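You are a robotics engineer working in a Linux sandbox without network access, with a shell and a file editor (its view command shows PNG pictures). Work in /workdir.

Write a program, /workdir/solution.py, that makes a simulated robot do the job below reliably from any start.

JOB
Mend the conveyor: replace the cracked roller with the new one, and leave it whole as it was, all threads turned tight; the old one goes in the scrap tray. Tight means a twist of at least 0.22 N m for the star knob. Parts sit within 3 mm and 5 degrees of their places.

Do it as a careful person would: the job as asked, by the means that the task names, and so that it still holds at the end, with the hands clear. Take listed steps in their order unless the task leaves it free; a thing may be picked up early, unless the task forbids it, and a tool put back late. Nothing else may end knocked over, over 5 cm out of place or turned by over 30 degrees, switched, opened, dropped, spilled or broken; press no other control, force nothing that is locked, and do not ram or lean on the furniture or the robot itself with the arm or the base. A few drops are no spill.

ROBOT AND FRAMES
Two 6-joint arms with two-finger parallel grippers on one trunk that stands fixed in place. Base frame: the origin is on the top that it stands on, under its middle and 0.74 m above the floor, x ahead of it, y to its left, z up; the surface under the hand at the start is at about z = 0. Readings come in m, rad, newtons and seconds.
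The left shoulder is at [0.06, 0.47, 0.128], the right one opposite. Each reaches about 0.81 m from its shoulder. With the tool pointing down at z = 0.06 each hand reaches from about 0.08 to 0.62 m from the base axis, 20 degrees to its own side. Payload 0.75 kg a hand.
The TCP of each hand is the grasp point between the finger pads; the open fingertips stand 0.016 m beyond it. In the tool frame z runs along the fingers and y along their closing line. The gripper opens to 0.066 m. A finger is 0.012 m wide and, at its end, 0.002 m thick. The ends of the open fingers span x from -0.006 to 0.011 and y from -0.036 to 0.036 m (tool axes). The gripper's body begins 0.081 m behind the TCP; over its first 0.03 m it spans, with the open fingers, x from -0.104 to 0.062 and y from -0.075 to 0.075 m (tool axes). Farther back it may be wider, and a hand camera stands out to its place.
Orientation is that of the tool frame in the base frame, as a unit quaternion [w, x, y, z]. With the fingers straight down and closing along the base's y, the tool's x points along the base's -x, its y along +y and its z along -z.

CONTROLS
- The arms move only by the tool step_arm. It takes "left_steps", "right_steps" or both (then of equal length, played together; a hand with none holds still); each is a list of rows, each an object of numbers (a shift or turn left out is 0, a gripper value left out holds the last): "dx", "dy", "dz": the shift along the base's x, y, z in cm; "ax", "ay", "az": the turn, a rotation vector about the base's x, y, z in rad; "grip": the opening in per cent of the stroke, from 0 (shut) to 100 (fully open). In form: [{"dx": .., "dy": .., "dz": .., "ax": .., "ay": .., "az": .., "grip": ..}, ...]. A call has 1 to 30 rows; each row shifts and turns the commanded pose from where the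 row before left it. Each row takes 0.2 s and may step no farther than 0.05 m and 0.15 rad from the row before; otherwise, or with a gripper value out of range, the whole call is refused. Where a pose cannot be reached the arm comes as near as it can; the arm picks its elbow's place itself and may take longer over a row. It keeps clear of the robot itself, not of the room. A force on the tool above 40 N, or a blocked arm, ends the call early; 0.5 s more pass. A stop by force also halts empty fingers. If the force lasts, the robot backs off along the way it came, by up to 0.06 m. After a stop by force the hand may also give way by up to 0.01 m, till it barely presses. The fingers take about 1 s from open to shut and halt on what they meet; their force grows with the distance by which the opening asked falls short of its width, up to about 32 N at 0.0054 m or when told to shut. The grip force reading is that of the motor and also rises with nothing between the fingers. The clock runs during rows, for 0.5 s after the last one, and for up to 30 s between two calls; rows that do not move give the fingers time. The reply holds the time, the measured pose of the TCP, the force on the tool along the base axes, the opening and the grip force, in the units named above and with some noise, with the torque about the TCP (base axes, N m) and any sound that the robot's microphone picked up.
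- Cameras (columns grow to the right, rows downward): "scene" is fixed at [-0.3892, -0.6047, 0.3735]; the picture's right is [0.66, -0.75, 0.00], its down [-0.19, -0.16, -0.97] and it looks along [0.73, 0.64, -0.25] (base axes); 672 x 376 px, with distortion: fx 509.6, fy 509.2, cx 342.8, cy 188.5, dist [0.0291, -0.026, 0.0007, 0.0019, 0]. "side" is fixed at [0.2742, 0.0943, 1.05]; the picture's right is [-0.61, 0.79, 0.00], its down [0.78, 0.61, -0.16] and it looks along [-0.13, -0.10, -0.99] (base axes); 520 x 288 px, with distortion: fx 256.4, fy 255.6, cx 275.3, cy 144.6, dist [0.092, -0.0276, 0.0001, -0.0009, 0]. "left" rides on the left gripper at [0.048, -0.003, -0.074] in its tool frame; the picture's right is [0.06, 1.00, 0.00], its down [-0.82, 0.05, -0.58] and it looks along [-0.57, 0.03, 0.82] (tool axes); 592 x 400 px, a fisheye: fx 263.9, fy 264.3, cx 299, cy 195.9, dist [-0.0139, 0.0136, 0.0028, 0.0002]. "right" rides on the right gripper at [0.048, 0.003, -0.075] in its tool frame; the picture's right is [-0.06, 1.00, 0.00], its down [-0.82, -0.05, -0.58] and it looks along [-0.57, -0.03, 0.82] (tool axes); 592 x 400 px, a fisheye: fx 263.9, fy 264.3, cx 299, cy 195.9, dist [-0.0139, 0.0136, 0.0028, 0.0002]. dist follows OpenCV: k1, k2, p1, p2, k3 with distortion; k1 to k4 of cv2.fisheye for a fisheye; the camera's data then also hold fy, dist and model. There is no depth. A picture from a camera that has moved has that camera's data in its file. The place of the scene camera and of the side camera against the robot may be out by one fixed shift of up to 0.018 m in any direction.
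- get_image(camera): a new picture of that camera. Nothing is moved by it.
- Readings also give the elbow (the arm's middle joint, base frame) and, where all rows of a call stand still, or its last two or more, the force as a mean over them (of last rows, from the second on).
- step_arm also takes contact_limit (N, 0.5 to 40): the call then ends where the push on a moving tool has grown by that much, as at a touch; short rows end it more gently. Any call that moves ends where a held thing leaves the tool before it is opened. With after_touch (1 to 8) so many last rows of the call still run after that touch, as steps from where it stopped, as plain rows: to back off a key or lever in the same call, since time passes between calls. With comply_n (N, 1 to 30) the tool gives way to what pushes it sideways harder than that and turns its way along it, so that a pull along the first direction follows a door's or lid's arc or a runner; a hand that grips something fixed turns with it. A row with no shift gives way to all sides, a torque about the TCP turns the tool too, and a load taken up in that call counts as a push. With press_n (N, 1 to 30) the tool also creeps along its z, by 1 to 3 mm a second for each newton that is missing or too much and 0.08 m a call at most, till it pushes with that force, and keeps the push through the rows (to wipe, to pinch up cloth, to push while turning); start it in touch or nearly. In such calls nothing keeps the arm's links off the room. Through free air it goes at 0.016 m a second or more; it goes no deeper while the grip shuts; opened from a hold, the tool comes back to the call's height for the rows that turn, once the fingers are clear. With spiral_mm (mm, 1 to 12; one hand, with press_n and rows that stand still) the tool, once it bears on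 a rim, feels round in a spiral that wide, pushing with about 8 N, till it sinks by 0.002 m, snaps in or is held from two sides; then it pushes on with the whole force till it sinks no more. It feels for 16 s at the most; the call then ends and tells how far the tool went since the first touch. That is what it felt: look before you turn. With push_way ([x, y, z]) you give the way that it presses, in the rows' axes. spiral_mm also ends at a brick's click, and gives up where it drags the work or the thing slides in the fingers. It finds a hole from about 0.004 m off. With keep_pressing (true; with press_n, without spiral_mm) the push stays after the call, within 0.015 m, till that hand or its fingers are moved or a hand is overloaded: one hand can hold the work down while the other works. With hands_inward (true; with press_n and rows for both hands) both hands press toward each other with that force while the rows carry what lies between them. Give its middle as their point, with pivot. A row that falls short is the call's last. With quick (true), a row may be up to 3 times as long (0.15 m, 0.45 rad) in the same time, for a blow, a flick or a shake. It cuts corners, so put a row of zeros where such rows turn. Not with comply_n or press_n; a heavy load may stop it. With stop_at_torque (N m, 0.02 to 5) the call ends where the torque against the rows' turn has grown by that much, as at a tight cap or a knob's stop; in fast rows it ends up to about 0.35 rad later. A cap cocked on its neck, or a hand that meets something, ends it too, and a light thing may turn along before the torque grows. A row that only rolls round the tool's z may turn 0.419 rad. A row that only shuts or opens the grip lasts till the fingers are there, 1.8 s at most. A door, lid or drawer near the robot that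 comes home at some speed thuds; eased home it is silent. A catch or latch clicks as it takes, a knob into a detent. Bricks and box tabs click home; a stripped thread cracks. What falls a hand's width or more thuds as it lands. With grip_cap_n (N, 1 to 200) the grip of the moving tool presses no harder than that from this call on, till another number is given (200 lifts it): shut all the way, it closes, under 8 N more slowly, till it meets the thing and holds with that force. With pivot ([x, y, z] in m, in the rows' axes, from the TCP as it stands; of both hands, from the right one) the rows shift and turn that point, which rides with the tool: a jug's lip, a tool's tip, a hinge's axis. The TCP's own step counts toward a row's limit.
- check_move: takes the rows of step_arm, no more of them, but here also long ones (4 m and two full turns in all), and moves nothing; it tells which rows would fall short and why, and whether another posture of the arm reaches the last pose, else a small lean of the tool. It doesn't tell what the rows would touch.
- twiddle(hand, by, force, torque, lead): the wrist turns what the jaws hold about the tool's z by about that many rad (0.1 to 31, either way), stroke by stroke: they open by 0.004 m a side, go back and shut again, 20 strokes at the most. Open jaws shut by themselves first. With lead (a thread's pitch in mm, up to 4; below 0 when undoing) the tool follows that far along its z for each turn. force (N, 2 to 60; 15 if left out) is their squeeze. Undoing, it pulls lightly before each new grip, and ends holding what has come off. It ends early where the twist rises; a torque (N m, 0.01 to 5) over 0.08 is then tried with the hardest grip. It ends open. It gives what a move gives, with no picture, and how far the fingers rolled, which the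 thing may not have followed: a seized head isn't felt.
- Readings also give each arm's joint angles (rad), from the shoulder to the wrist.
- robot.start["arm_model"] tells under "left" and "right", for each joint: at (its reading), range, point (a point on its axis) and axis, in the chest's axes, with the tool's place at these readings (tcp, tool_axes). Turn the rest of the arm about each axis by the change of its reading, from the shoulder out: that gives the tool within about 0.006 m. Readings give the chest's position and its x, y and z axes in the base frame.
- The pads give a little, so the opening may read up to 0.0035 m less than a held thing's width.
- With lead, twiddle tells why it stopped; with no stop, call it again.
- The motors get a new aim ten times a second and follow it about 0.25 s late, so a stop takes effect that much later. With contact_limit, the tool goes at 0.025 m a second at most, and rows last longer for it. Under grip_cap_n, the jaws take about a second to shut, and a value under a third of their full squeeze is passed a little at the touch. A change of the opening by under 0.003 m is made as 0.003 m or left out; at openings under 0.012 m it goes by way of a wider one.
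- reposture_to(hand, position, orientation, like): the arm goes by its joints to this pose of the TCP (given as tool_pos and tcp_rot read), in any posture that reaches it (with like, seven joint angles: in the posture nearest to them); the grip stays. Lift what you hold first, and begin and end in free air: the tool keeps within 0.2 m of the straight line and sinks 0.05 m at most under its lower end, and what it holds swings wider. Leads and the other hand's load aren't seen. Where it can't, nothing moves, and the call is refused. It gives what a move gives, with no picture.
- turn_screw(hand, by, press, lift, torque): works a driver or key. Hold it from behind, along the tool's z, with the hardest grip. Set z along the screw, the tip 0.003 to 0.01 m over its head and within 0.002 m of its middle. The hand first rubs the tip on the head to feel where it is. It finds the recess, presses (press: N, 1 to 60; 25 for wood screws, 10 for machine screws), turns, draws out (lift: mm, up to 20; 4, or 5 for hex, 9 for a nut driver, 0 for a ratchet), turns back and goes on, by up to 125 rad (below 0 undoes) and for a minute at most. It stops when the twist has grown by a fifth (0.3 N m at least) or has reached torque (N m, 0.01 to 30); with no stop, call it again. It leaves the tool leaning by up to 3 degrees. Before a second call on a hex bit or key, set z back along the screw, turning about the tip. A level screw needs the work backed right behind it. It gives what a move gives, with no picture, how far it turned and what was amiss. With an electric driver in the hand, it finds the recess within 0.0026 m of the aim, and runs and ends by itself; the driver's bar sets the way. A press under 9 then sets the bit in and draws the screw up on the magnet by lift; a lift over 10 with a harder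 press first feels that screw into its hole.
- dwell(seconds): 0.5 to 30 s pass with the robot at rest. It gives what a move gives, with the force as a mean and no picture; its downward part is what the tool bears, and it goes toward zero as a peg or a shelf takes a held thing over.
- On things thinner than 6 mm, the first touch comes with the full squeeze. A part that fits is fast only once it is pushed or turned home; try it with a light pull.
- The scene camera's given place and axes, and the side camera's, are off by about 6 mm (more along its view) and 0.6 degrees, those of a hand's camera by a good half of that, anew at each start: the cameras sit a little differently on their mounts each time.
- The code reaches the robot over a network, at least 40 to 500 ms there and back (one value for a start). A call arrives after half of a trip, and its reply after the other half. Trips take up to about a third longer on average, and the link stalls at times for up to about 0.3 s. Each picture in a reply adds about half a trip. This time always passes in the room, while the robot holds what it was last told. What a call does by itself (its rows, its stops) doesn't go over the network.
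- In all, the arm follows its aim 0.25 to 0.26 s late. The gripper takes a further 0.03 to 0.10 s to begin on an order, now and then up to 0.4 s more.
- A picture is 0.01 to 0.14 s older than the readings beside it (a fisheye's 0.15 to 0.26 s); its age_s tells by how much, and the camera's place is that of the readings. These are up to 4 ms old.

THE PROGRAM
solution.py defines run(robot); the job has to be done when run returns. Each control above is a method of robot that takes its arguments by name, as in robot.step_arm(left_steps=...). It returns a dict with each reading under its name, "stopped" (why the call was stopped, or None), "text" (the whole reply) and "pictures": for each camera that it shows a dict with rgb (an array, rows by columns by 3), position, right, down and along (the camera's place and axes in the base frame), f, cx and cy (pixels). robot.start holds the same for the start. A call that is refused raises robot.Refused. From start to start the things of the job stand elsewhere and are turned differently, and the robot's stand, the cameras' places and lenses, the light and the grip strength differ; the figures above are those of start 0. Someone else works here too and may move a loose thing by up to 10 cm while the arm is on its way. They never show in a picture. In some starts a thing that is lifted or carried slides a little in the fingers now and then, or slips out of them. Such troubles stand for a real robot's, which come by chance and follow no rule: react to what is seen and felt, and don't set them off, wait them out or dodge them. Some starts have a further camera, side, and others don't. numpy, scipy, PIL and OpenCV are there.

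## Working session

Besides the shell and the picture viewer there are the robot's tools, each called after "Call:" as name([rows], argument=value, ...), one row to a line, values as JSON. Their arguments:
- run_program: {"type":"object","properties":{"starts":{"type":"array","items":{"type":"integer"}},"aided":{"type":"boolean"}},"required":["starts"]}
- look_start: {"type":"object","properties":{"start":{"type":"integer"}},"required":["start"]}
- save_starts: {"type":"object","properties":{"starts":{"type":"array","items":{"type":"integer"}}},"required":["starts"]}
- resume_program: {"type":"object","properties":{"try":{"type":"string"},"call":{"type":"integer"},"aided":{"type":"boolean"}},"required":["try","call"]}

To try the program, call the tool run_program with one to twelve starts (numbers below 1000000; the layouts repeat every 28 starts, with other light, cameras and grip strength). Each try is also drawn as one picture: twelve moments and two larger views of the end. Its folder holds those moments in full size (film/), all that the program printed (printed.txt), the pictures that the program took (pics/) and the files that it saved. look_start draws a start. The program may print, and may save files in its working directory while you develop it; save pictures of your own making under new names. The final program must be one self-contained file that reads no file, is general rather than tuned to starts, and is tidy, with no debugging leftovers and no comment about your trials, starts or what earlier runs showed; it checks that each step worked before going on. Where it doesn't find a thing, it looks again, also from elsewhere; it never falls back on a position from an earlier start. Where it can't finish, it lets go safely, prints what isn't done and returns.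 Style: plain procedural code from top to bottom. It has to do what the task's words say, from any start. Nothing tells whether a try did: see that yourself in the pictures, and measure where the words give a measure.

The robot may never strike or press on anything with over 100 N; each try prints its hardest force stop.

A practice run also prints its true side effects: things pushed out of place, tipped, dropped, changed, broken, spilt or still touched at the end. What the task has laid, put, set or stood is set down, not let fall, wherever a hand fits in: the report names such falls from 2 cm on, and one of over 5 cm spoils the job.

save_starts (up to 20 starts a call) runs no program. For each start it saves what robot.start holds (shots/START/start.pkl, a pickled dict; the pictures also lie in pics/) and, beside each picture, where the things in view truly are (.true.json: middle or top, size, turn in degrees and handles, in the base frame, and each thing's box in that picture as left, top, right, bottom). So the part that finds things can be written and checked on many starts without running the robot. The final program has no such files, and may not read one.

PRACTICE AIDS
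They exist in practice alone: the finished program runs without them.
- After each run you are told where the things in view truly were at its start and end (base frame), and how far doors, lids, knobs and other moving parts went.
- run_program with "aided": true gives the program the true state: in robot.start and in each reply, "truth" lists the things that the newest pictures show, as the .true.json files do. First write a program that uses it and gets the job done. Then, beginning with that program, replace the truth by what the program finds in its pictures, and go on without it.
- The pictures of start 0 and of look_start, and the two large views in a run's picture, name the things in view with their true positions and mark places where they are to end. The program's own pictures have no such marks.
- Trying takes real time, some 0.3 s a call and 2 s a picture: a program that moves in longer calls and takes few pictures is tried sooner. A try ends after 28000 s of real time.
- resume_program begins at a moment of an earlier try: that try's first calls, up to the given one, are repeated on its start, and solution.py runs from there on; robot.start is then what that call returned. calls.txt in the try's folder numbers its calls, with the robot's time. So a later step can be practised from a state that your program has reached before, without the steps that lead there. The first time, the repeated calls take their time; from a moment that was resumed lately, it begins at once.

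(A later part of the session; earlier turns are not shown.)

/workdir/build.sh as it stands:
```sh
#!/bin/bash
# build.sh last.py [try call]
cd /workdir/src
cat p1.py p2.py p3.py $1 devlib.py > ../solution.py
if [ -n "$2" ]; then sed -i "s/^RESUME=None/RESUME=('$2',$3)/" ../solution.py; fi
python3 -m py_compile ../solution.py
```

```bash
cd /workdir && sed -n 295,552p src/p4.py
```

```text
            return
    for x, y in VIEWPOINTS:
        for each in [arm] + [other for other in job.arms.values() if other is not arm and not held_thing()]:
            if spot(look_round(each, x, y), thing):
                return
    raise Trouble(f'the {thing.name} is not found')


def look_at(arm, thing):
    """Measures a loose thing anew and tells whether it lies where it was thought to; if not, finds it again."""
    pic, before = picture(arm), thing.pose
    located = locate_hand(arm, pic, least=100)
    T, quality = measure(pic, thing, before, .006, thing.depth)
    note('look', thing.name, round(quality, 2), mm(apart(before, T)[:3]), deg(apart(before, T)[3:]), located)  # DEV
    if quality < .55:
        if not spot([pic], thing):
            search(arm, thing)
        return False
    thing.pose = level(T[:3, 3], heading(T))
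    if not located:
        # Without the conveyor in sight, the table under the thing tells the hand's height.
        arm.shift = arm.shift + [0, 0, thing.rest - T[2, 3]]
        thing.pose[2, 3] = thing.rest
    return length(T[:2, 3] - before[:2, 3]) < .015


def view_conveyor(arm):
    """Looks round until the conveyor is seen. Gives the pictures, the best of them and the conveyor's pose in it."""
    for x, y in VIEWPOINTS:
        pics, guesses, best = look_round(arm, x, y), [], (250, None, None)
        for pic in pics:
            scores, yaws = match(table_view(pic, .055)[0], WHOLE, {BLUE: BLUE, WARM: WARM},
                                 np.radians(range(-90, 90, 6)))
            cell = np.unravel_index(scores.argmax(), scores.shape)
            guesses.append((scores[cell], pic, level(np.r_[GRID[cell], 0], yaws[cell])))
        for score, pic, guess in sorted(guesses, key=lambda guess: -guess[0])[:2]:
            # The rollers repeat, so the fit starts at several places along the conveyor.
            for along in np.arange(-.08, .09, .02):
                T, count, share = fit_in_room(pic, guess @ frame([0, along, 0]), WHOLE, [], [.015] * 3 + [.06] * 3,
                                              shades=[BLUE, WARM], reaches=(18, 9, 5, 3, 2))
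                if score > .2 and share > .6 and count > best[0]:
                    note('conveyor', arm.name, round(score, 2), count, round(share, 2), mm(T[:3, 3]), deg(turn_of(T[:3, :3])))  # DEV
                    best = count, pic, T
        if best[1] is not None:
            return pics, best[1], best[2]
    raise Trouble('the conveyor is not found')


def cracked_slot(pics):
    """The slot whose roller is brown rather than yellow, or None if that is not plain."""
    hues = []
    for y in SLOTS:
        P = put(job.conveyor, [[x, y + side, .059] for x in np.linspace(-.03, .03, 15) for side in (-.005, 0, .005)])
        rgb = []
        for pic in pics:
            uv = project(pic, put(inv(pic['frame']), P))
            rgb.append(sample(pic['image'], uv)[in_sight(pic, uv)])
        r, g, b = np.vstack(rgb).T
        warm = r > 1.2 * b + 5
        hues.append(np.median((r - g)[warm] / (r - b)[warm]) if warm.sum() > 15 else np.nan)
    if np.isnan(hues).any() or np.diff(np.sort(hues))[-1] < .06:
        return None
    return SLOTS[np.argmax(hues)]


def coloured_cells(pic, hidden_by=()):
    """The cells of the table in which something coloured is seen, and all that are seen."""
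    view, seen = table_view(pic, .008, hidden_by)
    return cv2.blur(view[..., [BLUE, WARM, RED]].max(-1), (3, 3)) > .15, seen


def survey():
    """Finds the conveyor, its cracked roller and the bare parts of the table. Gives the slot and the pictures."""
    views = [view_conveyor(arm) for arm in job.arms.values()]
    # The hands' places are read better than their tilts, so the conveyor is placed by where it sees them.
    read = np.array([pic['read'][:3, 3] for _, pic, _ in views])
    local = np.array([put(inv(T), pic['read'][:3, 3]) for _, pic, T in views])
    yaw = np.arctan2(*(read[0] - read[1])[1::-1]) - np.arctan2(*(local[0] - local[1])[1::-1])
    job.conveyor = level((read - put(level([0, 0, 0], yaw), local)).mean(0) * [1, 1, 0], yaw)
    pics = []
    for arm, (more, best, T) in zip(job.arms.values(), views):
        take_error(arm, best, T)
        note('error', arm.name, mm(arm.shift), deg(arm.tilt), mm(job.conveyor[:3, 3]), deg(heading(job.conveyor)))  # DEV
        pics += [dict(pic, frame=corrected(arm, pic['read']) @ arm.mount) for pic in more]
    job.bare = np.any([seen & ~coloured for coloured, seen in map(coloured_cells, pics)], 0)
    for x, y in VIEWPOINTS[1:]:
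        if cracked_slot(pics) is None:
            pics += look_round(job.active, x, y)
    if cracked_slot(pics) is None:
        raise Trouble('no roller is seen to be cracked')
    return cracked_slot(pics), pics


# ---------------------------------------------------------------- taking and laying

def holds(arm, thing):
    return max(.0015, thing.width - .006) < arm.gap < thing.width + .006


def check_hold(arm):
    thing = held_thing()
    if thing and not holds(arm, thing):
        thing.state, thing.pose = 'lost', pose(arm) @ thing.in_hand
        raise Trouble(f'the {thing.name} has left the fingers')


def measure_held(arm, pic, thing):
    """Sees how the thing lies in the fingers."""
    T, best = inv(arm.mount) @ thing.in_hand, (None, 0, 0)
    middle = put(inv(arm.mount), [.003, 0, .01])
    for twist in thing.twists if thing.kind == 'knob' else [0]:
        for reaches in ((8, 4, 2, 2), (24, 12, 6, 3, 2)):
            found = fit(pic, T @ level([0, 0, 0], twist), thing.solids, moved(inv(pic['frame']), obstacles(thing)),
                        np.array(thing.shifts) * (reaches[0] / 8) ** .5, middle, reaches)
            best = max(best, found, key=lambda f: f[1])
            if found[2] > .8:
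                break
    note('held', thing.name, best[1], round(best[2], 2), mm(apart(thing.in_hand, arm.mount @ (T if best[0] is None else best[0]))[:3]), deg(apart(thing.in_hand, arm.mount @ (T if best[0] is None else best[0]))[3:]), 'is', mm((arm.mount @ (T if best[0] is None else best[0]))[:3, 3]))  # DEV
    if best[1] >= 15 and best[2] > .35:
        T = arm.mount @ best[0]
        # A knob's turn about its own axis does not matter.
        thing.in_hand = T @ level([0, 0, 0], heading(inv(T) @ thing.in_hand) * (thing.kind == 'knob'))


def plan_hold(arm, thing):
    """Chooses how to hold the thing where it lies; gives the tool's pose."""
    ways = [(S, H, a + b) for S, a in thing.turns for H, b in thing.holds]
    goal = thing.place if thing.state == 'seated' else thing.seat
    if thing.kind == 'guide' and goal is not None:
        # A guide fits one way round only, so the hold has to suit where it goes as well.
        ways = [(S, H, cost + strain(arm, goal @ H)) for S, H, cost in ways]
    S, H, _ = ways[choose(arm, [(thing.pose @ S @ H, cost) for S, H, cost in ways], thing.opening, thing)]
    thing.in_hand = inv(H)
    return thing.pose @ S @ H


def reach_over(arm, thing):
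    """Brings the hand, opened for the thing, just over it and sees exactly where it is now."""
    for _ in range(6):
        use(arm)
        if thing.state == 'lost':
            search(arm, thing)
        elif thing.state == 'seated':
            jaws(arm, thing.opening)
            travel(arm, backed(plan_hold(arm, thing), .045))
            located_picture(arm)
            return
        else:
            jaws(arm, OPEN)
            travel(arm, backed(plan_hold(arm, thing), .085))
            if look_at(arm, thing):
                jaws(arm, thing.opening)
                travel(arm, backed(plan_hold(arm, thing), .045))
                if look_at(arm, thing):
                    return
    raise Trouble(f'the {thing.name} is not seen clearly')


def close_round(arm, thing, T):
    """Brings the open fingers down round the thing, to this pose, and grips it."""
    if length(apart(pose(arm), T)[:3]) > .015:
        settle(arm, backed(T, .027), .0015, 3)
        move(arm, T, .008, free=.003, contact_limit=25)
    settle(arm, T, .0013, 3, free=.006)
    if length(apart(pose(arm), T)[:3]) > .005:
        raise Trouble(f'the fingers do not get round the {thing.name}')
    # The jaws centre the thing and square it; what is left of the miss stays in the hold.
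    x, _, z, _, pitch, _ = apart(np.eye(4), inv(pose(arm)) @ T)
    jaws(arm, max(0, thing.width - .01))
    if not holds(arm, thing):
        raise Trouble(f'the {thing.name} is not in the fingers')
    return frame([x, 0, z], turn([0, pitch, 0]))


def lift(arm, height):
    move(arm, raised(pose(arm), height), .008, free=.003)
    check_hold(arm)


def grasp(arm, thing):
    """Takes a thing from its seat or from wherever it lies."""
    reach_over(arm, thing)
    T = plan_hold(arm, thing)
    thing.in_hand = close_round(arm, thing, T) @ thing.in_hand
    note('grasped', thing.name, mm(arm.gap), job.reply[arm.name + '_grasp_force'])  # DEV
    thing.state = 'held'
    lift(arm, thing.clear)


def lower(arm, T, beyond):
    """Steps down to a pose, and that far beyond it, until the load bears. Gives the height left above the pose."""
    aim, unloaded = pose(arm)[2, 3] - T[2, 3], np.inf
    while True:
        aim -= .004
        stopped = move(arm, raised(T, aim), .005, free=.0022)
        check_hold(arm)
        left, unloaded = pose(arm)[2, 3] - T[2, 3], min(unloaded, arm.force[2])
        note('  lower', mm(aim), mm(apart(T, pose(arm))[:3]), arm.force)  # DEV
        if stopped or aim < -beyond or left - aim > .007 or (left - aim > .002 and arm.force[2] > unloaded + 6):
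            return left


def let_go(arm, thing, state):
    thing.state, thing.pose = state, pose(arm) @ thing.in_hand
    play(arm, relax_rows(arm) + [grip_row(thing.opening)])
    move(arm, backed(pose(arm), .045), .012, free=.006)


def aim_load(arm, thing, target):
    """The pose to give the held thing at a target, among those that come to the same."""
    ways = [(target @ S @ inv(thing.in_hand), cost) for S, cost in thing.turns]
    return target @ thing.turns[choose(arm, ways, thing.opening, thing)][0]


def set_down(arm, thing, target):
    """Lowers the held thing until it rests, and lets go. Keeps it and tells so if it comes to rest too high."""
    T = target @ inv(thing.in_hand)
    move(arm, raised(T, .016), .008, free=.006, contact_limit=20)
    left = lower(arm, T, .02)
    note('laid', thing.name, mm(left))  # DEV
    if left > .012:
        lift(arm, .03)
        return False
    let_go(arm, thing, 'loose')
    thing.pose = level(np.r_[thing.pose[:2, 3], target[2, 3]], heading(thing.pose))
    return True


def choose_place(arm, thing, reserved):
    """Finds a bare place on the table for a part, easy to reach and with room round it; tells whether there is one."""
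    solids = obstacles(thing) + moved(job.conveyor, LEAFLET) + [s for t in reserved for s in moved(t.place, t.solids)]
    local, reach = put(inv(job.conveyor), FLOOR)[..., :2], length(GRID - arm.shoulder[:2])
    free = job.bare & (abs(local) < BENCH - [.03, .05]).all(-1) & (abs(local) > [.085, .125]).any(-1)
    for height in (.003, ROLLER_RADIUS):
        free &= clearance(FLOOR + [0, 0, height], solids) > .001
    free = cv2.distanceTransform(free.astype(np.uint8), cv2.DIST_L2, 5) * CELL
    cells = np.argwhere((free > .01) & (reach > .2) & (reach < .55))
    at = FLOOR[tuple(cells.T)]
    above = np.min([clearance(at + [0, 0, z], solids) - r for z, r in ((.12, .04), (.17, .09), (.27, .09))], 0)
    cost = .02 * length(at - thing.seat[:3, 3]) + .2 * np.maximum(abs(reach[tuple(cells.T)] - .38) - .12, 0) \
        + .15 * np.maximum(.18 - clearance(at + [0, 0, .2], ROBOT[:2]), 0)
    best = -1, 0, None
    for yaw in np.radians([0, 30, -30, 60, -60, 90, -90]) if thing.kind == 'guide' else (0,):
        start = level([0, 0, thing.rest], heading(thing.seat) + yaw)
        offsets = np.unique(np.round(put(start, surface_points(thing))[:, :2] / CELL).astype(int), axis=0)
        index = np.clip(cells[:, None] + offsets, 0, np.array(free.shape) - 1)
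        room = np.minimum(free[index[..., 0], index[..., 1]].min(1), above)
        merit = np.minimum(room, .028) - cost - .002 * abs(yaw) - (room < .008)
        if len(merit) and merit.max() > best[0]:
            best = merit.max(), room[merit.argmax()], frame(at[merit.argmax()]) @ start
    thing.place = best[2]
    if thing.place is not None: note('place', thing.name, mm(thing.place[:2, 3]), deg(heading(thing.place)), 'room', mm(best[1]), 'merit', mm(best[0]))  # DEV
    return thing.place is not None


def reserve_place(arm, thing):
    reserved = [t for t in job.things if t.place is not None and t.state == 'seated' and t is not thing]
    if not (choose_place(arm, thing, reserved) or choose_place(arm, thing, [])):
```

```bash
cd /workdir && cat t10.py off.py ed.py; cat tab2.py; python3 tab2.py
```

```text
exec(open('off.py').read())
import sys,glob,time
def note(*a): print('   ',*a) if V else 0
V='-v' in sys.argv
runs=[a for a in sys.argv[1:] if a!='-v']
if len(runs)==1 and '_' not in runs[0]: runs=sorted(f[5:] for f in glob.glob(f'runs/{runs[0]}_*'))
ims=[]
def search(arm,thing): print('   NOT SPOTTED',thing.name)
for run in runs:
    d=rec(run);t=time.time()
    set_up(SimpleNamespace(start=d['start']));job.conveyor=None;job.things=[];job.active=job.arms['right']
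    allp=[kpic(d,k) for k in range(6)]
    def look_round(arm,x,y): return [p for p in allp if p['K']['hand']==arm.name]
    try: steps=plan_job()
    except Trouble as e: print(run,e);continue
    N={t.name:t for t in job.things}
    tr={}
    for c in d['calls'][:24]:
        for x in c[2].get('truth',[]): tr.setdefault(x['name'],x)
    def err(x): return mm(x.pose[:2,3]-tr[x.name]['centre'][:2]) if x.pose is not None and x.name in tr else None
    C=np.array(tr['cracked roller']['centre'])+[0,.03,-.046] if tr else np.zeros(3)
    cr=N['cradle'].pose
    print(run,'conv',mm(job.conveyor[:2,3]-C[:2]),deg(heading(job.conveyor)),'new',err(N['new roller']),'tray',err(job.tray),'cradle',cr is not None and (mm(cr[:2,3]-C[:2]),deg(heading(cr))),job.fitter.name,round(time.time()-t,1))
    fl=np.dstack([GRID,0*GRID[...,0]+.003]);im=np.repeat(job.bare[...,None],3,2).astype(np.uint8)*120+40
    im[np.minimum(clearance(fl,obstacles()),clearance(fl+[0,0,.013],obstacles()))<.001]=(255,200,0)
    for x in job.things:
        if x.place is not None: im[clearance(fl,moved(x.place,x.solids))<.001]=(0,0,255)
    im=np.ascontiguousarray(im[::-1,::-1]);cv2.putText(im,run,(5,15),0,.5,(255,255,255));ims.append(im)
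while len(ims)%4: ims.append(ims[0]*0)
Image.fromarray(np.vstack([np.hstack(ims[i:i+4]) for i in range(0,len(ims),4)])).save('v/places.png')
"""offline access to the pictures that a run kept"""
import pickle,dev,numpy as np
from PIL import Image
for _f in ('p1','p2','p3','p4'): exec(open(f'/workdir/src/{_f}.py').read())
def mm(v): return np.round(np.array(v)*1000,1).tolist()
def deg(v): return np.round(np.degrees(v),1).tolist()
def rec(run): return pickle.load(open(f'/workdir/runs/{run}/rec.pkl','rb'))
def kpic(d,k):
    K=d['kept'][k];r=d['calls'][K['call']-1][2]
    pic=prepare(dict(r['pictures'][K['hand']],rgb=np.array(Image.open(K['file']).convert('RGB'))),K['mount'],K['gap'])
    pic['frame']=K['frame'];pic['read']=K['read'];pic['K']=K;pic['truth']=r.get('truth');return pic
def draw(pic,s=1):
    im=pic['rgb'].copy();m=pic['sight']==0;im[m]=im[m]//2+np.array([0,40,0],np.uint8)
    im=cv2.resize(im,None,fx=s,fy=s,interpolation=cv2.INTER_CUBIC)
    D=pic.get('debug')
    if D:
        for a,g in zip(D['uv'],D['met']): cv2.circle(im,tuple(np.round((a+.5)*s-.5).astype(int)),1,(0,255,0) if g else (255,0,0),-1)
    return im
def at_call(d,c): return kpic(d,[i for i,K in enumerate(d['kept']) if K['call']==c][0])
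def sub(f,a,b,n=1):
    f='/workdir/src/'+f+'.py'
    s=open(f).read(); assert s.count(a)>=1,(f,a); assert n==0 or s.count(a)==1,('many',a); open(f,'w').write(s.replace(a,b))
def swap(f,first,nxt,text):
    """replace from the line that starts with `first` up to the one that starts with `nxt`"""
    f='/workdir/src/'+f+'.py'
    s=open(f).read();i=s.index('\n'+first)+1;j=s.index('\n'+nxt,i)+1
    open(f,'w').write(s[:i]+text.strip('\n')+'\n\n\n'+s[j:])
import json,glob,pickle,sys
import numpy as np
for s in range(28):
    seen={}
    for c in ['side','scene','left','right']:
        try: d=json.load(open(f'shots/{s}/pics/000_{c}.true.json'))
        except: continue
        for t in d['things']:
            seen[(t['name'],tuple(t.get('centre',t.get('top'))))]=t
    st=pickle.load(open(f'shots/{s}/start.pkl','rb'))
    g=[t for k,t in seen.items() if k[0]=='side guide']
    c=np.mean([t['centre'] for t in g],0)
    def f(n):
        return [(t['centre'][:2],t['yaw']) for k,t in seen.items() if k[0]==n]
    print(s,'C',c[:2].round(3),g[0]['yaw'],'crk',np.round(np.array(f('cracked roller')[0][0])-c[:2],3),'new',f('new roller'),'tray',f('scrap tray'),'leaf',f('leaflet'), set(k[0] for k in seen)-{'side guide','cracked roller','new roller','scrap tray','leaflet','yellow roller','star knob','scrap'}, 'side' in st['pictures'])
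0 C [ 0.23 -0.02] -90.0 crk [ 0.   -0.03] new [([0.205, -0.339], -60.0)] tray [([0.36, 0.293], -60.0)] leaf [([0.523, -0.06], -90.0)] set() True
1 C [ 0.28 -0.12] -90.0 crk [ 0.   -0.03] new [([0.416, -0.327], -156.0)] tray [([0.237, 0.168], -59.0)] leaf [([0.601, -0.091], -90.0)] set() True
2 C [ 0.23 -0.12] -90.0 crk [ 0.   -0.03] new [([0.373, -0.086], -171.0)] tray [([0.228, 0.159], -67.0)] leaf [([0.535, -0.214], -96.0)] set() True
3 C [ 0.18 -0.07] -90.0 crk [ 0.   -0.03] new [([0.041, -0.256], -71.0)] tray [([0.24, 0.195], -70.0)] leaf [([0.444, -0.15], -104.0)] set() True
4 C [ 0.18 -0.02] -90.0 crk [ 0.   -0.03] new [([0.055, -0.194], 137.0)] tray [([0.246, 0.254], -97.0)] leaf [([0.467, -0.084], -93.0)] set() True
5 C [ 0.18 -0.12] -90.0 crk [ 0.   -0.03] new [([0.201, -0.29], -90.0)] tray [([0.242, 0.165], -100.0)] leaf [([0.43, -0.23], -91.0)] set() True
6 C [0.18 0.03] -90.0 crk [ 0.   -0.03] new [([0.242, -0.268], 58.0)] tray [([0.235, 0.351], -121.0)] leaf [([0.43, -0.06], -93.0)] set() True
7 C [0.18 0.08] -90.0 crk [ 0.   -0.03] new [([0.253, -0.111], 78.0)] tray [([0.267, 0.385], -113.0)] leaf [] set() True
8 C [0.28 0.08] -90.0 crk [ 0.   -0.03] new [([0.36, -0.102], -106.0)] tray [([0.25, 0.401], -97.0)] leaf [([0.548, 0.124], -91.0)] set() True
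9 C [ 0.33 -0.07] -90.0 crk [ 0.   -0.03] new [([0.351, -0.376], -135.0)] tray [([0.28, 0.232], -86.0)] leaf [([0.607, -0.16], -84.0)] set() True
10 C [ 0.28 -0.07] -90.0 crk [ 0.   -0.03] new [([0.43, -0.138], -180.0)] tray [([0.343, 0.256], -99.0)] leaf [([0.59, -0.107], -87.0)] set() True
11 C [ 0.18 -0.02] -90.0 crk [ 0.   -0.03] new [([0.302, -0.07], 179.0)] tray [([0.268, 0.211], -117.0)] leaf [([0.446, -0.151], -93.0)] set() True
12 C [ 0.33 -0.12] -90.0 crk [ 0.   -0.03] new [([0.483, -0.194], -3.0)] tray [([0.303, 0.165], -80.0)] leaf [([0.632, -0.198], -91.0)] set() True
13 C [ 0.28 -0.02] -90.0 crk [ 0.   -0.03] new [([0.299, -0.187], 75.0)] tray [([0.364, 0.227], -95.0)] leaf [([0.564, 0.004], -95.0)] set() True
14 C [0.23 0.03] -90.0 crk [ 0.   -0.03] new [([0.282, -0.156], 78.0)] tray [([0.399, 0.3], -60.0)] leaf [([0.504, -0.056], -93.0)] set() True
15 C [ 0.28 -0.02] -90.0 crk [ 0.   -0.03] new [([0.251, -0.319], 75.0)] tray [([0.31, 0.311], -56.0)] leaf [([0.547, -0.048], -91.0)] set() True
16 C [ 0.18 -0.07] -90.0 crk [ 0.   -0.03] new [([0.21, -0.415], -120.0)] tray [([0.168, 0.19], -91.0)] leaf [([0.452, -0.081], -88.0)] set() True
17 C [0.28 0.03] -90.0 crk [ 0.   -0.03] new [([0.374, -0.306], 46.0)] tray [([0.329, 0.35], -80.0)] leaf [([0.545, 0.044], -91.0)] set() True
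18 C [ 0.28 -0.02] -90.0 crk [ 0.   -0.03] new [([0.106, -0.281], 122.0)] tray [([0.4, 0.228], -61.0)] leaf [([0.564, -0.163], -83.0)] set() True
19 C [0.28 0.03] -90.0 crk [ 0.   -0.03] new [([0.142, 0.013], 6.0)] tray [([0.345, 0.356], -62.0)] leaf [([0.571, 0.052], -84.0)] set() True
20 C [0.18 0.03] -90.0 crk [ 0.   -0.03] new [([0.186, -0.28], -65.0)] tray [([0.343, 0.298], -62.0)] leaf [([0.444, -0.074], -75.0)] set() True
21 C [ 0.18 -0.12] -90.0 crk [ 0.   -0.03] new [([0.132, -0.273], -107.0)] tray [] leaf [([0.471, -0.157], -94.0)] set() True
22 C [0.23 0.03] -90.0 crk [ 0.   -0.03] new [([0.255, -0.327], 111.0)] tray [([0.259, 0.354], -65.0)] leaf [([0.476, -0.06], -93.0)] set() True
23 C [ 0.18 -0.02] -90.0 crk [ 0.   -0.03] new [([0.004, -0.199], 69.0)] tray [([0.137, 0.241], -59.0)] leaf [([0.45, -0.063], -90.0)] set() True
24 C [0.33 0.08] -90.0 crk [ 0.   -0.03] new [([0.164, -0.122], 92.0)] tray [([0.377, 0.334], -107.0)] leaf [([0.636, 0.076], -86.0)] set() True
25 C [ 0.33 -0.02] -90.0 crk [ 0.   -0.03] new [([0.119, -0.168], 13.0)] tray [([0.288, 0.217], -64.0)] leaf [([0.559, -0.132], -96.0)] set() True
26 C [0.33 0.08] -90.0 crk [ 0.   -0.03] new [([0.387, -0.23], 39.0)] tray [([0.388, 0.409], -120.0)] leaf [([0.566, -0.07], -88.0)] set() True
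27 C [ 0.23 -0.12] -90.0 crk [ 0.   -0.03] new [([0.078, -0.142], -6.0)] tray [([0.417, 0.15], -101.0)] leaf [([0.471, -0.184], -94.0)] set() True
```

```bash
cd /workdir && time python3 t10.py 023
```

```text
023_start58 conv [1.2, -0.3] -0.5 new [1.8, 2.0] tray [5.5, 10.4] cradle ([-2.5, -227.6], -0.9) right 22.0
023_start59 conv [-8.4, -5.3] 0.9 new [5.6, -13.4] tray [-3.5, -11.0] cradle ([0.1, -241.8], 1.2) right 21.6
023_start60 conv [0.2, -4.0] 0.7 new [0.4, 1.7] tray [-0.3, -2.4] cradle ([3.1, -232.3], 0.5) right 21.6
023_start61 conv [-10.2, 0.6] 0.5 new [-1.5, 5.4] tray [-3.1, -4.1] cradle ([-4.5, -226.9], 1.2) right 23.3
023_start66 conv [1.0, -0.9] 0.4 new [1.1, 1.4] tray [3.2, 2.3] cradle ([0.7, -230.9], 0.5) right 21.6
023_start67 conv [-4.3, 0.3] 1.2 new [0.4, 10.9] tray [-3.5, -2.4] cradle ([-2.4, -228.9], 0.9) right 21.5
023_start72 conv [2.6, 4.0] -0.3 new [3.1, 0.9] tray [4.6, 7.1] cradle ([1.9, -227.3], -0.5) right 22.3
023_start77 conv [-2.9, 1.2] -0.7 new [-3.5, 4.1] tray [5.1, -11.3] cradle ([-5.7, -228.7], -0.5) right 22.1
023_start79 conv [0.1, 1.2] -0.8 new [-9.3, 5.0] tray [3.7, 3.5] cradle ([-3.1, -228.0], -0.6) right 21.1
023_start80 conv [3.6, 1.9] -0.1 new [3.5, 10.7] tray [10.8, 4.7] cradle ([2.6, -213.3], -0.8) left 19.6
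023_start81 conv [2.6, 0.5] 0.8 new [1.7, 0.7] tray [0.4, 2.2] cradle ([1.6, -223.6], 1.0) right 20.5
023_start82 conv [2.7, 2.7] 0.9 new [7.5, 20.5] tray [4.7, 9.6] cradle ([1.3, -206.0], 1.7) left 20.1
real	4m37.380s
user	4m35.914s
sys	0m0.674s
```

View /workdir/v/places.png

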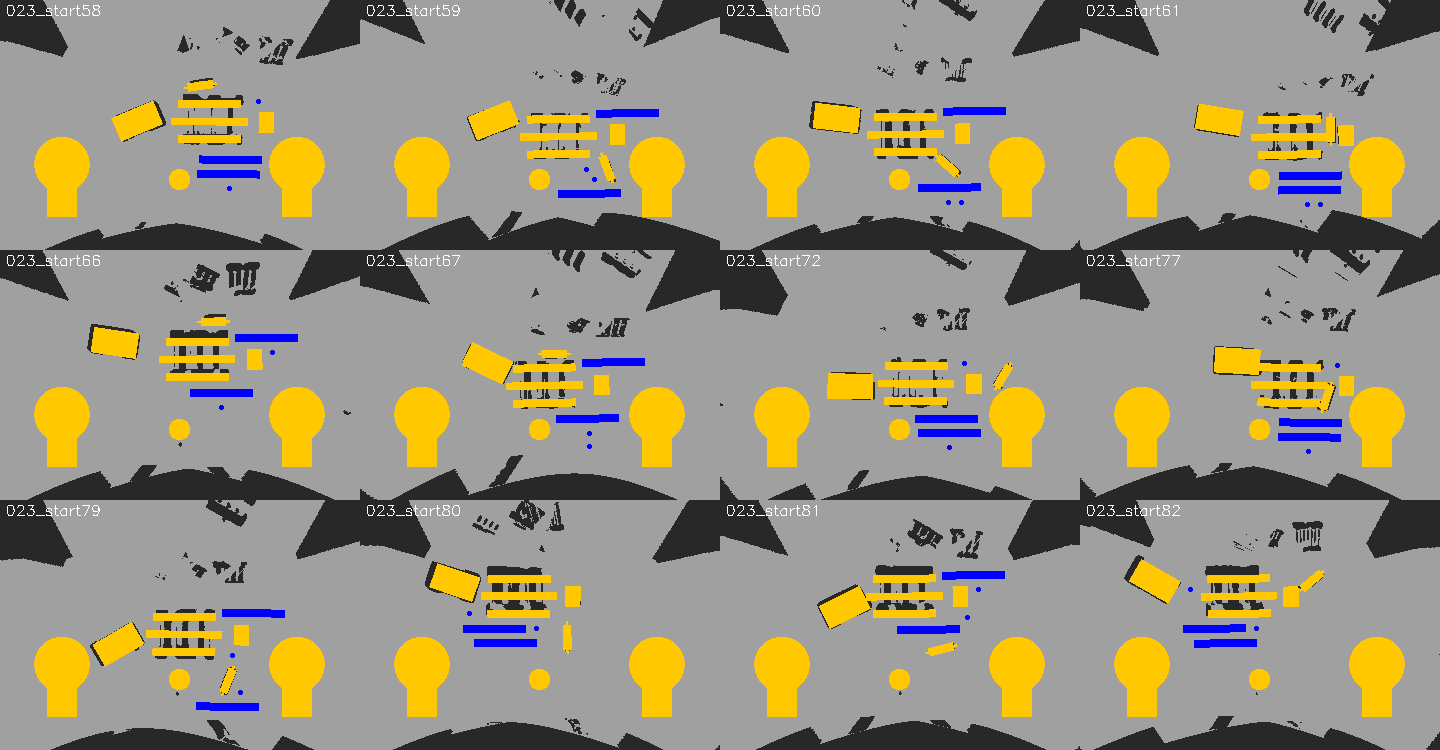

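```bash
cd /workdir && ./build.sh p4.py && cp -r src old/src_025 && wc -l solution.py
```

```text
1520 solution.py
```

Call:
run_program(starts=[86,87,88,100,105,107,89,90,98,101,103,111], aided=true)

```text
start 86: the program ran to its end; ended at 720 s after 449 calls; force stops 0; side effects: none; picture: runs/025_start86/film.png
truly, at the start (base frame, m): yellow roller middle [0.23, -0.03, 0.046], turned -90.0 degrees; yellow roller middle [0.23, -0.09, 0.046], turned -90.0 degrees; new roller middle [0.373, -0.086, 0.016], turned -171.0 degrees; yellow roller middle [0.23, -0.21, 0.046], turned -90.0 degrees; side guide middle [0.3, -0.12, 0.063], turned -90.0 degrees; side guide middle [0.16, -0.12, 0.063], turned 90.0 degrees; star knob middle [0.302, -0.121, 0.075], turned -90.0 degrees; star knob middle [0.158, -0.121, 0.075], turned -90.0 degrees; cracked roller middle [0.23, -0.15, 0.046], turned -90.0 degrees; scrap top [0.228, 0.159, 0.004], turned -67.0 degrees; scrap tray middle [0.228, 0.159, 0.018], turned -67.0 degrees; leaflet middle [0.535, -0.214, 0.133], turned -96.0 degrees
truly, at the end (base frame, m): yellow roller middle [0.23, -0.03, 0.046], turned -90.0 degrees; yellow roller middle [0.23, -0.09, 0.046], turned -90.0 degrees; new roller middle [0.23, -0.15, 0.045], turned -90.0 degrees; yellow roller middle [0.23, -0.21, 0.046], turned -90.0 degrees; side guide middle [0.3, -0.12, 0.063], turned -90.0 degrees; side guide middle [0.161, -0.12, 0.063], turned 90.0 degrees; star knob middle [0.302, -0.121, 0.075], turned -85.0 degrees; star knob middle [0.159, -0.12, 0.075], turned -11.0 degrees; cracked roller middle [0.225, 0.16, 0.02], turned -157.0 degrees; scrap top [0.228, 0.159, 0.004], turned -67.0 degrees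; leaflet middle [0.535, -0.214, 0.133], turned -96.0 degrees; scrap tray middle [0.228, 0.159, 0.018], turned -67.0 degrees
The conveyor is mended.
real 1063 cpu 42 pics 44

start 87: the program ran to its end; ended at 778 s after 451 calls; force stops 0; side effects: none; picture: runs/025_start87/film.png
truly, at the start (base frame, m): yellow roller middle [0.18, 0.02, 0.046], turned -90.0 degrees; yellow roller middle [0.18, -0.04, 0.046], turned -90.0 degrees; new roller middle [0.041, -0.256, 0.016], turned -71.0 degrees; yellow roller middle [0.18, -0.16, 0.046], turned -90.0 degrees; side guide middle [0.25, -0.07, 0.063], turned -90.0 degrees; side guide middle [0.11, -0.07, 0.063], turned 90.0 degrees; star knob middle [0.252, -0.071, 0.075], turned -90.0 degrees; star knob middle [0.108, -0.071, 0.075], turned -90.0 degrees; cracked roller middle [0.18, -0.1, 0.046], turned -90.0 degrees; scrap top [0.24, 0.195, 0.004], turned -70.0 degrees; leaflet middle [0.444, -0.15, 0.133], turned -104.0 degrees; scrap tray middle [0.24, 0.195, 0.018], turned -70.0 degrees
truly, at the end (base frame, m): yellow roller middle [0.18, 0.02, 0.046], turned -90.0 degrees; yellow roller middle [0.18, -0.04, 0.046], turned -90.0 degrees; new roller middle [0.18, -0.1, 0.046], turned -90.0 degrees; yellow roller middle [0.18, -0.16, 0.046], turned -90.0 degrees; side guide middle [0.25, -0.07, 0.063], turned -90.0 degrees; side guide middle [0.11, -0.07, 0.063], turned 90.0 degrees; star knob middle [0.253, -0.069, 0.075], turned 60.0 degrees; star knob middle [0.107, -0.07, 0.075], turned -157.0 degrees; cracked roller middle [0.24, 0.189, 0.02], turned -160.0 degrees; scrap top [0.24, 0.195, 0.004], turned -70.0 degrees; leaflet middle [0.444, -0.15, 0.133], turned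 -104.0 degrees; scrap tray middle [0.24, 0.195, 0.018], turned -70.0 degrees
The conveyor is mended.
real 1096 cpu 62 pics 45

start 88: the program ran to its end; ended at 852 s after 478 calls; force stops 0; side effects: none; picture: runs/025_start88/film.png
truly, at the start (base frame, m): yellow roller middle [0.18, 0.07, 0.046], turned -90.0 degrees; yellow roller middle [0.18, 0.01, 0.046], turned -90.0 degrees; new roller middle [0.055, -0.194, 0.016], turned 137.0 degrees; yellow roller middle [0.18, -0.11, 0.046], turned -90.0 degrees; side guide middle [0.25, -0.02, 0.063], turned -90.0 degrees; side guide middle [0.11, -0.02, 0.063], turned 90.0 degrees; star knob middle [0.252, -0.021, 0.075], turned -90.0 degrees; star knob middle [0.108, -0.021, 0.075], turned -90.0 degrees; cracked roller middle [0.18, -0.05, 0.046], turned -90.0 degrees; scrap top [0.246, 0.254, 0.004], turned -97.0 degrees; leaflet middle [0.467, -0.084, 0.133], turned -93.0 degrees; scrap tray middle [0.246, 0.254, 0.018], turned -97.0 degrees
truly, at the end (base frame, m): yellow roller middle [0.18, 0.07, 0.046], turned -90.0 degrees; yellow roller middle [0.18, 0.01, 0.046], turned -90.0 degrees; new roller middle [0.181, -0.05, 0.045], turned 90.0 degrees; yellow roller middle [0.18, -0.11, 0.046], turned -90.0 degrees; side guide middle [0.25, -0.02, 0.063], turned -90.0 degrees; side guide middle [0.11, -0.02, 0.063], turned 90.0 degrees; star knob middle [0.253, -0.02, 0.075], turned -13.0 degrees; star knob middle [0.109, -0.02, 0.075], turned -12.0 degrees; cracked roller middle [0.251, 0.251, 0.02], turned 172.0 degrees; scrap top [0.246, 0.253, 0.004], turned -97.0 degrees; scrap tray middle [0.246, 0.253, 0.018], turned -97.0 degrees; leaflet middle [0.467, -0.084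, 0.133], turned -93.0 degrees
The conveyor is mended.
real 1186 cpu 45 pics 44

start 100: the program ran to its end; ended at 467 s after 299 calls; force stops 0; side effects: none; picture: runs/025_start100/film.png
truly, at the start (base frame, m): yellow roller middle [0.18, 0.02, 0.046], turned -90.0 degrees; yellow roller middle [0.18, -0.04, 0.046], turned -90.0 degrees; new roller middle [0.21, -0.415, 0.016], turned -120.0 degrees; yellow roller middle [0.18, -0.16, 0.046], turned -90.0 degrees; side guide middle [0.25, -0.07, 0.063], turned -90.0 degrees; side guide middle [0.11, -0.07, 0.063], turned 90.0 degrees; star knob middle [0.252, -0.071, 0.075], turned -90.0 degrees; star knob middle [0.108, -0.071, 0.075], turned -90.0 degrees; cracked roller middle [0.18, -0.1, 0.046], turned -90.0 degrees; scrap top [0.168, 0.19, 0.004], turned -91.0 degrees; leaflet middle [0.452, -0.081, 0.133], turned -88.0 degrees; scrap tray middle [0.168, 0.19, 0.018], turned -91.0 degrees
truly, at the end (base frame, m): yellow roller middle [0.18, 0.02, 0.046], turned -90.0 degrees; yellow roller middle [0.18, -0.04, 0.046], turned -90.0 degrees; new roller middle [0.21, -0.415, 0.016], turned -120.0 degrees; yellow roller middle [0.18, -0.16, 0.046], turned -90.0 degrees; side guide middle [-0.019, -0.204, 0.013], turned -91.0 degrees; side guide middle [0.04, -0.189, 0.013], turned 89.0 degrees; star knob middle [0.26, -0.263, 0.021], turned -81.0 degrees; star knob middle [-0.074, -0.205, 0.021], turned -27.0 degrees; cracked roller middle [0.169, 0.189, 0.02], turned -180.0 degrees; scrap top [0.168, 0.19, 0.004], turned -91.0 degrees; scrap tray middle [0.168, 0.19, 0.018], turned -91.0 degrees; leaflet middle [0.452, -0.081, 0.133], turned -88.0 degrees
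Given up: the fingers do not get round the new roller. Not done: put in new roller, put in far guide, put in near guide, put on far knob, put on near knob
real 670 cpu 36 pics 31

start 105: the program ran to its end; ended at 789 s after 474 calls; force stops 0; side effects: none; picture: runs/025_start105/film.png
truly, at the start (base frame, m): yellow roller middle [0.18, -0.03, 0.046], turned -90.0 degrees; yellow roller middle [0.18, -0.09, 0.046], turned -90.0 degrees; new roller middle [0.132, -0.273, 0.016], turned -107.0 degrees; yellow roller middle [0.18, -0.21, 0.046], turned -90.0 degrees; side guide middle [0.25, -0.12, 0.063], turned -90.0 degrees; side guide middle [0.11, -0.12, 0.063], turned 90.0 degrees; star knob middle [0.252, -0.121, 0.075], turned -90.0 degrees; star knob middle [0.108, -0.121, 0.075], turned -90.0 degrees; cracked roller middle [0.18, -0.15, 0.046], turned -90.0 degrees; scrap top [0.269, 0.1, 0.004], turned -93.0 degrees; leaflet middle [0.471, -0.157, 0.133], turned -94.0 degrees
truly, at the end (base frame, m): yellow roller middle [0.18, -0.03, 0.046], turned -90.0 degrees; yellow roller middle [0.18, -0.09, 0.046], turned -90.0 degrees; new roller middle [0.18, -0.15, 0.045], turned -90.0 degrees; yellow roller middle [0.18, -0.21, 0.046], turned -90.0 degrees; side guide middle [0.25, -0.12, 0.063], turned -90.0 degrees; side guide middle [0.11, -0.12, 0.063], turned 90.0 degrees; star knob middle [0.252, -0.121, 0.075], turned -85.0 degrees; star knob middle [0.109, -0.12, 0.075], turned -13.0 degrees; cracked roller middle [0.265, 0.099, 0.02], turned 178.0 degrees; scrap top [0.269, 0.1, 0.004], turned -93.0 degrees; leaflet middle [0.471, -0.157, 0.133], turned -94.0 degrees; scrap tray middle [0.269, 0.1, 0.018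], turned -93.0 degrees
The conveyor is mended.
real 1147 cpu 44 pics 44

start 107: the program ran to its end; ended at 832 s after 462 calls; force stops 0; side effects: none; picture: runs/025_start107/film.png
truly, at the start (base frame, m): yellow roller middle [0.18, 0.07, 0.046], turned -90.0 degrees; yellow roller middle [0.18, 0.01, 0.046], turned -90.0 degrees; new roller middle [0.004, -0.199, 0.016], turned 69.0 degrees; yellow roller middle [0.18, -0.11, 0.046], turned -90.0 degrees; side guide middle [0.25, -0.02, 0.063], turned -90.0 degrees; side guide middle [0.11, -0.02, 0.063], turned 90.0 degrees; star knob middle [0.252, -0.021, 0.075], turned -90.0 degrees; star knob middle [0.108, -0.021, 0.075], turned -90.0 degrees; cracked roller middle [0.18, -0.05, 0.046], turned -90.0 degrees; scrap top [0.137, 0.241, 0.004], turned -59.0 degrees; leaflet middle [0.45, -0.063, 0.133], turned -90.0 degrees; scrap tray middle [0.137, 0.241, 0.018], turned -59.0 degrees
truly, at the end (base frame, m): yellow roller middle [0.18, 0.07, 0.046], turned -90.0 degrees; yellow roller middle [0.18, 0.01, 0.046], turned -90.0 degrees; new roller middle [0.18, -0.05, 0.045], turned 90.0 degrees; yellow roller middle [0.18, -0.11, 0.046], turned -90.0 degrees; side guide middle [0.25, -0.02, 0.063], turned -90.0 degrees; side guide middle [0.11, -0.02, 0.063], turned 90.0 degrees; star knob middle [0.253, -0.021, 0.075], turned -28.0 degrees; star knob middle [0.109, -0.02, 0.075], turned -13.0 degrees; cracked roller middle [0.142, 0.239, 0.02], turned -148.0 degrees; scrap top [0.137, 0.24, 0.004], turned -59.0 degrees; scrap tray middle [0.137, 0.24, 0.018], turned -59.0 degrees; leaflet middle [0.45, -0.063, 0.133], turned -90.0 degrees
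The conveyor is mended.
real 1141 cpu 52 pics 44

start 89: the program ran to its end; ended at 769 s after 449 calls; force stops 0; side effects: none; picture: runs/025_start89/film.png
truly, at the start (base frame, m): yellow roller middle [0.18, -0.03, 0.046], turned -90.0 degrees; yellow roller middle [0.18, -0.09, 0.046], turned -90.0 degrees; new roller middle [0.201, -0.29, 0.016], turned -90.0 degrees; yellow roller middle [0.18, -0.21, 0.046], turned -90.0 degrees; side guide middle [0.25, -0.12, 0.063], turned -90.0 degrees; side guide middle [0.11, -0.12, 0.063], turned 90.0 degrees; star knob middle [0.252, -0.121, 0.075], turned -90.0 degrees; star knob middle [0.108, -0.121, 0.075], turned -90.0 degrees; cracked roller middle [0.18, -0.15, 0.046], turned -90.0 degrees; scrap top [0.242, 0.165, 0.004], turned -100.0 degrees; leaflet middle [0.43, -0.23, 0.133], turned -91.0 degrees; scrap tray middle [0.242, 0.165, 0.018], turned -100.0 degrees
truly, at the end (base frame, m): yellow roller middle [0.18, -0.03, 0.046], turned -90.0 degrees; yellow roller middle [0.18, -0.09, 0.046], turned -90.0 degrees; new roller middle [0.18, -0.15, 0.046], turned -90.0 degrees; yellow roller middle [0.18, -0.21, 0.046], turned -90.0 degrees; side guide middle [0.25, -0.12, 0.063], turned -90.0 degrees; side guide middle [0.11, -0.119, 0.063], turned 90.0 degrees; star knob middle [0.253, -0.12, 0.075], turned -4.0 degrees; star knob middle [0.109, -0.12, 0.075], turned -13.0 degrees; cracked roller middle [0.24, 0.165, 0.02], turned 170.0 degrees; scrap top [0.242, 0.165, 0.004], turned -100.0 degrees; leaflet middle [0.43, -0.23, 0.133], turned -91.0 degrees; scrap tray middle [0.242, 0.165, 0.018], turned -100.0 degrees
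The conveyor is mended.
real 1109 cpu 44 pics 44

start 90: the program ran to its end; ended at 804 s after 454 calls; force stops 0; side effects: none; picture: runs/025_start90/film.png
truly, at the start (base frame, m): yellow roller middle [0.18, 0.12, 0.046], turned -90.0 degrees; yellow roller middle [0.18, 0.06, 0.046], turned -90.0 degrees; new roller middle [0.242, -0.268, 0.016], turned 58.0 degrees; yellow roller middle [0.18, -0.06, 0.046], turned -90.0 degrees; side guide middle [0.25, 0.03, 0.063], turned -90.0 degrees; side guide middle [0.11, 0.03, 0.063], turned 90.0 degrees; star knob middle [0.252, 0.029, 0.075], turned -90.0 degrees; star knob middle [0.108, 0.029, 0.075], turned -90.0 degrees; cracked roller middle [0.18, 0.0, 0.046], turned -90.0 degrees; scrap top [0.236, 0.351, 0.004], turned -121.0 degrees; leaflet middle [0.43, -0.06, 0.133], turned -93.0 degrees; scrap tray middle [0.236, 0.351, 0.018], turned -121.0 degrees
truly, at the end (base frame, m): yellow roller middle [0.18, 0.12, 0.046], turned -90.0 degrees; yellow roller middle [0.18, 0.06, 0.046], turned -90.0 degrees; new roller middle [0.18, 0.0, 0.046], turned 90.0 degrees; yellow roller middle [0.18, -0.06, 0.046], turned -90.0 degrees; side guide middle [0.25, 0.03, 0.063], turned -90.0 degrees; side guide middle [0.11, 0.03, 0.063], turned 90.0 degrees; star knob middle [0.251, 0.031, 0.075], turned 129.0 degrees; star knob middle [0.109, 0.03, 0.075], turned 23.0 degrees; cracked roller middle [0.236, 0.353, 0.02], turned -31.0 degrees; scrap top [0.236, 0.351, 0.004], turned -121.0 degrees; scrap tray middle [0.236, 0.351, 0.018], turned -121.0 degrees; leaflet middle [0.43, -0.06, 0.133], turned -93.0 degrees
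The conveyor is mended.
real 1129 cpu 44 pics 44

start 98: the program ran to its end; ended at 820 s after 493 calls; force stops 0; side effects: none; picture: runs/025_start98/film.png
truly, at the start (base frame, m): yellow roller middle [0.23, 0.12, 0.046], turned -90.0 degrees; yellow roller middle [0.23, 0.06, 0.046], turned -90.0 degrees; new roller middle [0.282, -0.156, 0.016], turned 78.0 degrees; yellow roller middle [0.23, -0.06, 0.046], turned -90.0 degrees; side guide middle [0.3, 0.03, 0.063], turned -90.0 degrees; side guide middle [0.16, 0.03, 0.063], turned 90.0 degrees; star knob middle [0.302, 0.029, 0.075], turned -90.0 degrees; star knob middle [0.158, 0.029, 0.075], turned -90.0 degrees; cracked roller middle [0.23, 0.0, 0.046], turned -90.0 degrees; scrap top [0.399, 0.3, 0.004], turned -60.0 degrees; scrap tray middle [0.399, 0.3, 0.018], turned -60.0 degrees; leaflet middle [0.504, -0.056, 0.133], turned -93.0 degrees
truly, at the end (base frame, m): yellow roller middle [0.23, 0.12, 0.046], turned -90.0 degrees; yellow roller middle [0.23, 0.06, 0.046], turned -90.0 degrees; new roller middle [0.23, 0.0, 0.045], turned 90.0 degrees; yellow roller middle [0.23, -0.06, 0.046], turned -90.0 degrees; side guide middle [0.3, 0.03, 0.063], turned -90.0 degrees; side guide middle [0.16, 0.03, 0.063], turned 90.0 degrees; star knob middle [0.301, 0.031, 0.075], turned 128.0 degrees; star knob middle [0.157, 0.03, 0.075], turned 170.0 degrees; cracked roller middle [0.405, 0.298, 0.02], turned 30.0 degrees; scrap top [0.399, 0.3, 0.004], turned -60.0 degrees; scrap tray middle [0.399, 0.3, 0.018], turned -60.0 degrees; leaflet middle [0.504, -0.056, 0.133], turned -93.0 degrees
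The conveyor is mended.
real 1148 cpu 55 pics 48

start 101: the program ran to its end; ended at 771 s after 463 calls; force stops 0; side effects: none; picture: runs/025_start101/film.png
truly, at the start (base frame, m): yellow roller middle [0.28, 0.12, 0.046], turned -90.0 degrees; yellow roller middle [0.28, 0.06, 0.046], turned -90.0 degrees; new roller middle [0.374, -0.306, 0.016], turned 46.0 degrees; yellow roller middle [0.28, -0.06, 0.046], turned -90.0 degrees; side guide middle [0.35, 0.03, 0.063], turned -90.0 degrees; side guide middle [0.21, 0.03, 0.063], turned 90.0 degrees; star knob middle [0.352, 0.029, 0.075], turned -90.0 degrees; star knob middle [0.208, 0.029, 0.075], turned -90.0 degrees; cracked roller middle [0.28, 0.0, 0.046], turned -90.0 degrees; scrap top [0.329, 0.35, 0.004], turned -80.0 degrees; scrap tray middle [0.329, 0.35, 0.018], turned -80.0 degrees; leaflet middle [0.545, 0.044, 0.133], turned -91.0 degrees
truly, at the end (base frame, m): yellow roller middle [0.28, 0.12, 0.046], turned -90.0 degrees; yellow roller middle [0.28, 0.06, 0.046], turned -90.0 degrees; new roller middle [0.28, 0.0, 0.046], turned 90.0 degrees; yellow roller middle [0.28, -0.06, 0.046], turned -90.0 degrees; side guide middle [0.35, 0.03, 0.063], turned -90.0 degrees; side guide middle [0.21, 0.03, 0.063], turned 90.0 degrees; star knob middle [0.351, 0.03, 0.075], turned -157.0 degrees; star knob middle [0.209, 0.03, 0.075], turned -11.0 degrees; cracked roller middle [0.329, 0.343, 0.02], turned -171.0 degrees; scrap top [0.329, 0.35, 0.004], turned -80.0 degrees; scrap tray middle [0.329, 0.35, 0.018], turned -80.0 degrees; leaflet middle [0.545, 0.044, 0.133], turned -91.0 degrees
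The conveyor is mended.
real 1112 cpu 44 pics 44

start 103: the program ran to its end; ended at 875 s after 470 calls; force stops 0; side effects: none; picture: runs/025_start103/film.png
truly, at the start (base frame, m): yellow roller middle [0.28, 0.12, 0.046], turned -90.0 degrees; yellow roller middle [0.28, 0.06, 0.046], turned -90.0 degrees; new roller middle [0.142, 0.013, 0.016], turned 6.0 degrees; yellow roller middle [0.28, -0.06, 0.046], turned -90.0 degrees; side guide middle [0.35, 0.03, 0.063], turned -90.0 degrees; side guide middle [0.21, 0.03, 0.063], turned 90.0 degrees; star knob middle [0.352, 0.029, 0.075], turned -90.0 degrees; star knob middle [0.208, 0.029, 0.075], turned -90.0 degrees; cracked roller middle [0.28, 0.0, 0.046], turned -90.0 degrees; scrap top [0.345, 0.356, 0.004], turned -62.0 degrees; leaflet middle [0.571, 0.052, 0.133], turned -84.0 degrees; scrap tray middle [0.345, 0.356, 0.018], turned -62.0 degrees
truly, at the end (base frame, m): yellow roller middle [0.28, 0.12, 0.046], turned -90.0 degrees; yellow roller middle [0.28, 0.06, 0.046], turned -90.0 degrees; new roller middle [0.28, 0.0, 0.046], turned 90.0 degrees; yellow roller middle [0.28, -0.06, 0.046], turned -90.0 degrees; side guide middle [0.35, 0.03, 0.063], turned -90.0 degrees; side guide middle [0.21, 0.03, 0.063], turned 90.0 degrees; star knob middle [0.351, 0.031, 0.075], turned 130.0 degrees; star knob middle [0.209, 0.03, 0.075], turned -11.0 degrees; cracked roller middle [0.349, 0.348, 0.02], turned -152.0 degrees; scrap top [0.345, 0.356, 0.004], turned -62.0 degrees; scrap tray middle [0.345, 0.356, 0.018], turned -62.0 degrees; leaflet middle [0.571, 0.052, 0.133], turned -84.0 degrees
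The conveyor is mended.
real 1166 cpu 47 pics 44

start 111: the program ran to its end; ended at 855 s after 465 calls; force stops 0; side effects: none; picture: runs/025_start111/film.png
truly, at the start (base frame, m): yellow roller middle [0.23, -0.03, 0.046], turned -90.0 degrees; yellow roller middle [0.23, -0.09, 0.046], turned -90.0 degrees; new roller middle [0.078, -0.142, 0.016], turned -6.0 degrees; yellow roller middle [0.23, -0.21, 0.046], turned -90.0 degrees; side guide middle [0.3, -0.12, 0.063], turned -90.0 degrees; side guide middle [0.16, -0.12, 0.063], turned 90.0 degrees; star knob middle [0.302, -0.121, 0.075], turned -90.0 degrees; star knob middle [0.158, -0.121, 0.075], turned -90.0 degrees; cracked roller middle [0.23, -0.15, 0.046], turned -90.0 degrees; scrap top [0.417, 0.15, 0.004], turned -102.0 degrees; scrap tray middle [0.417, 0.15, 0.018], turned -102.0 degrees; leaflet middle [0.471, -0.184, 0.133], turned -94.0 degrees
truly, at the end (base frame, m): yellow roller middle [0.23, -0.03, 0.046], turned -90.0 degrees; yellow roller middle [0.23, -0.09, 0.045], turned -90.0 degrees; new roller middle [0.231, -0.15, 0.045], turned -90.0 degrees; yellow roller middle [0.23, -0.21, 0.046], turned -90.0 degrees; side guide middle [0.3, -0.12, 0.063], turned -90.0 degrees; side guide middle [0.16, -0.12, 0.063], turned 90.0 degrees; star knob middle [0.303, -0.12, 0.075], turned -11.0 degrees; star knob middle [0.159, -0.12, 0.075], turned -11.0 degrees; cracked roller middle [0.416, 0.153, 0.02], turned 169.0 degrees; scrap top [0.417, 0.15, 0.004], turned -102.0 degrees; leaflet middle [0.471, -0.184, 0.133], turned -94.0 degrees; scrap tray middle [0.417, 0.15, 0.018], turned -102.0 degrees
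The conveyor is mended.
real 1153 cpu 45 pics 45
```

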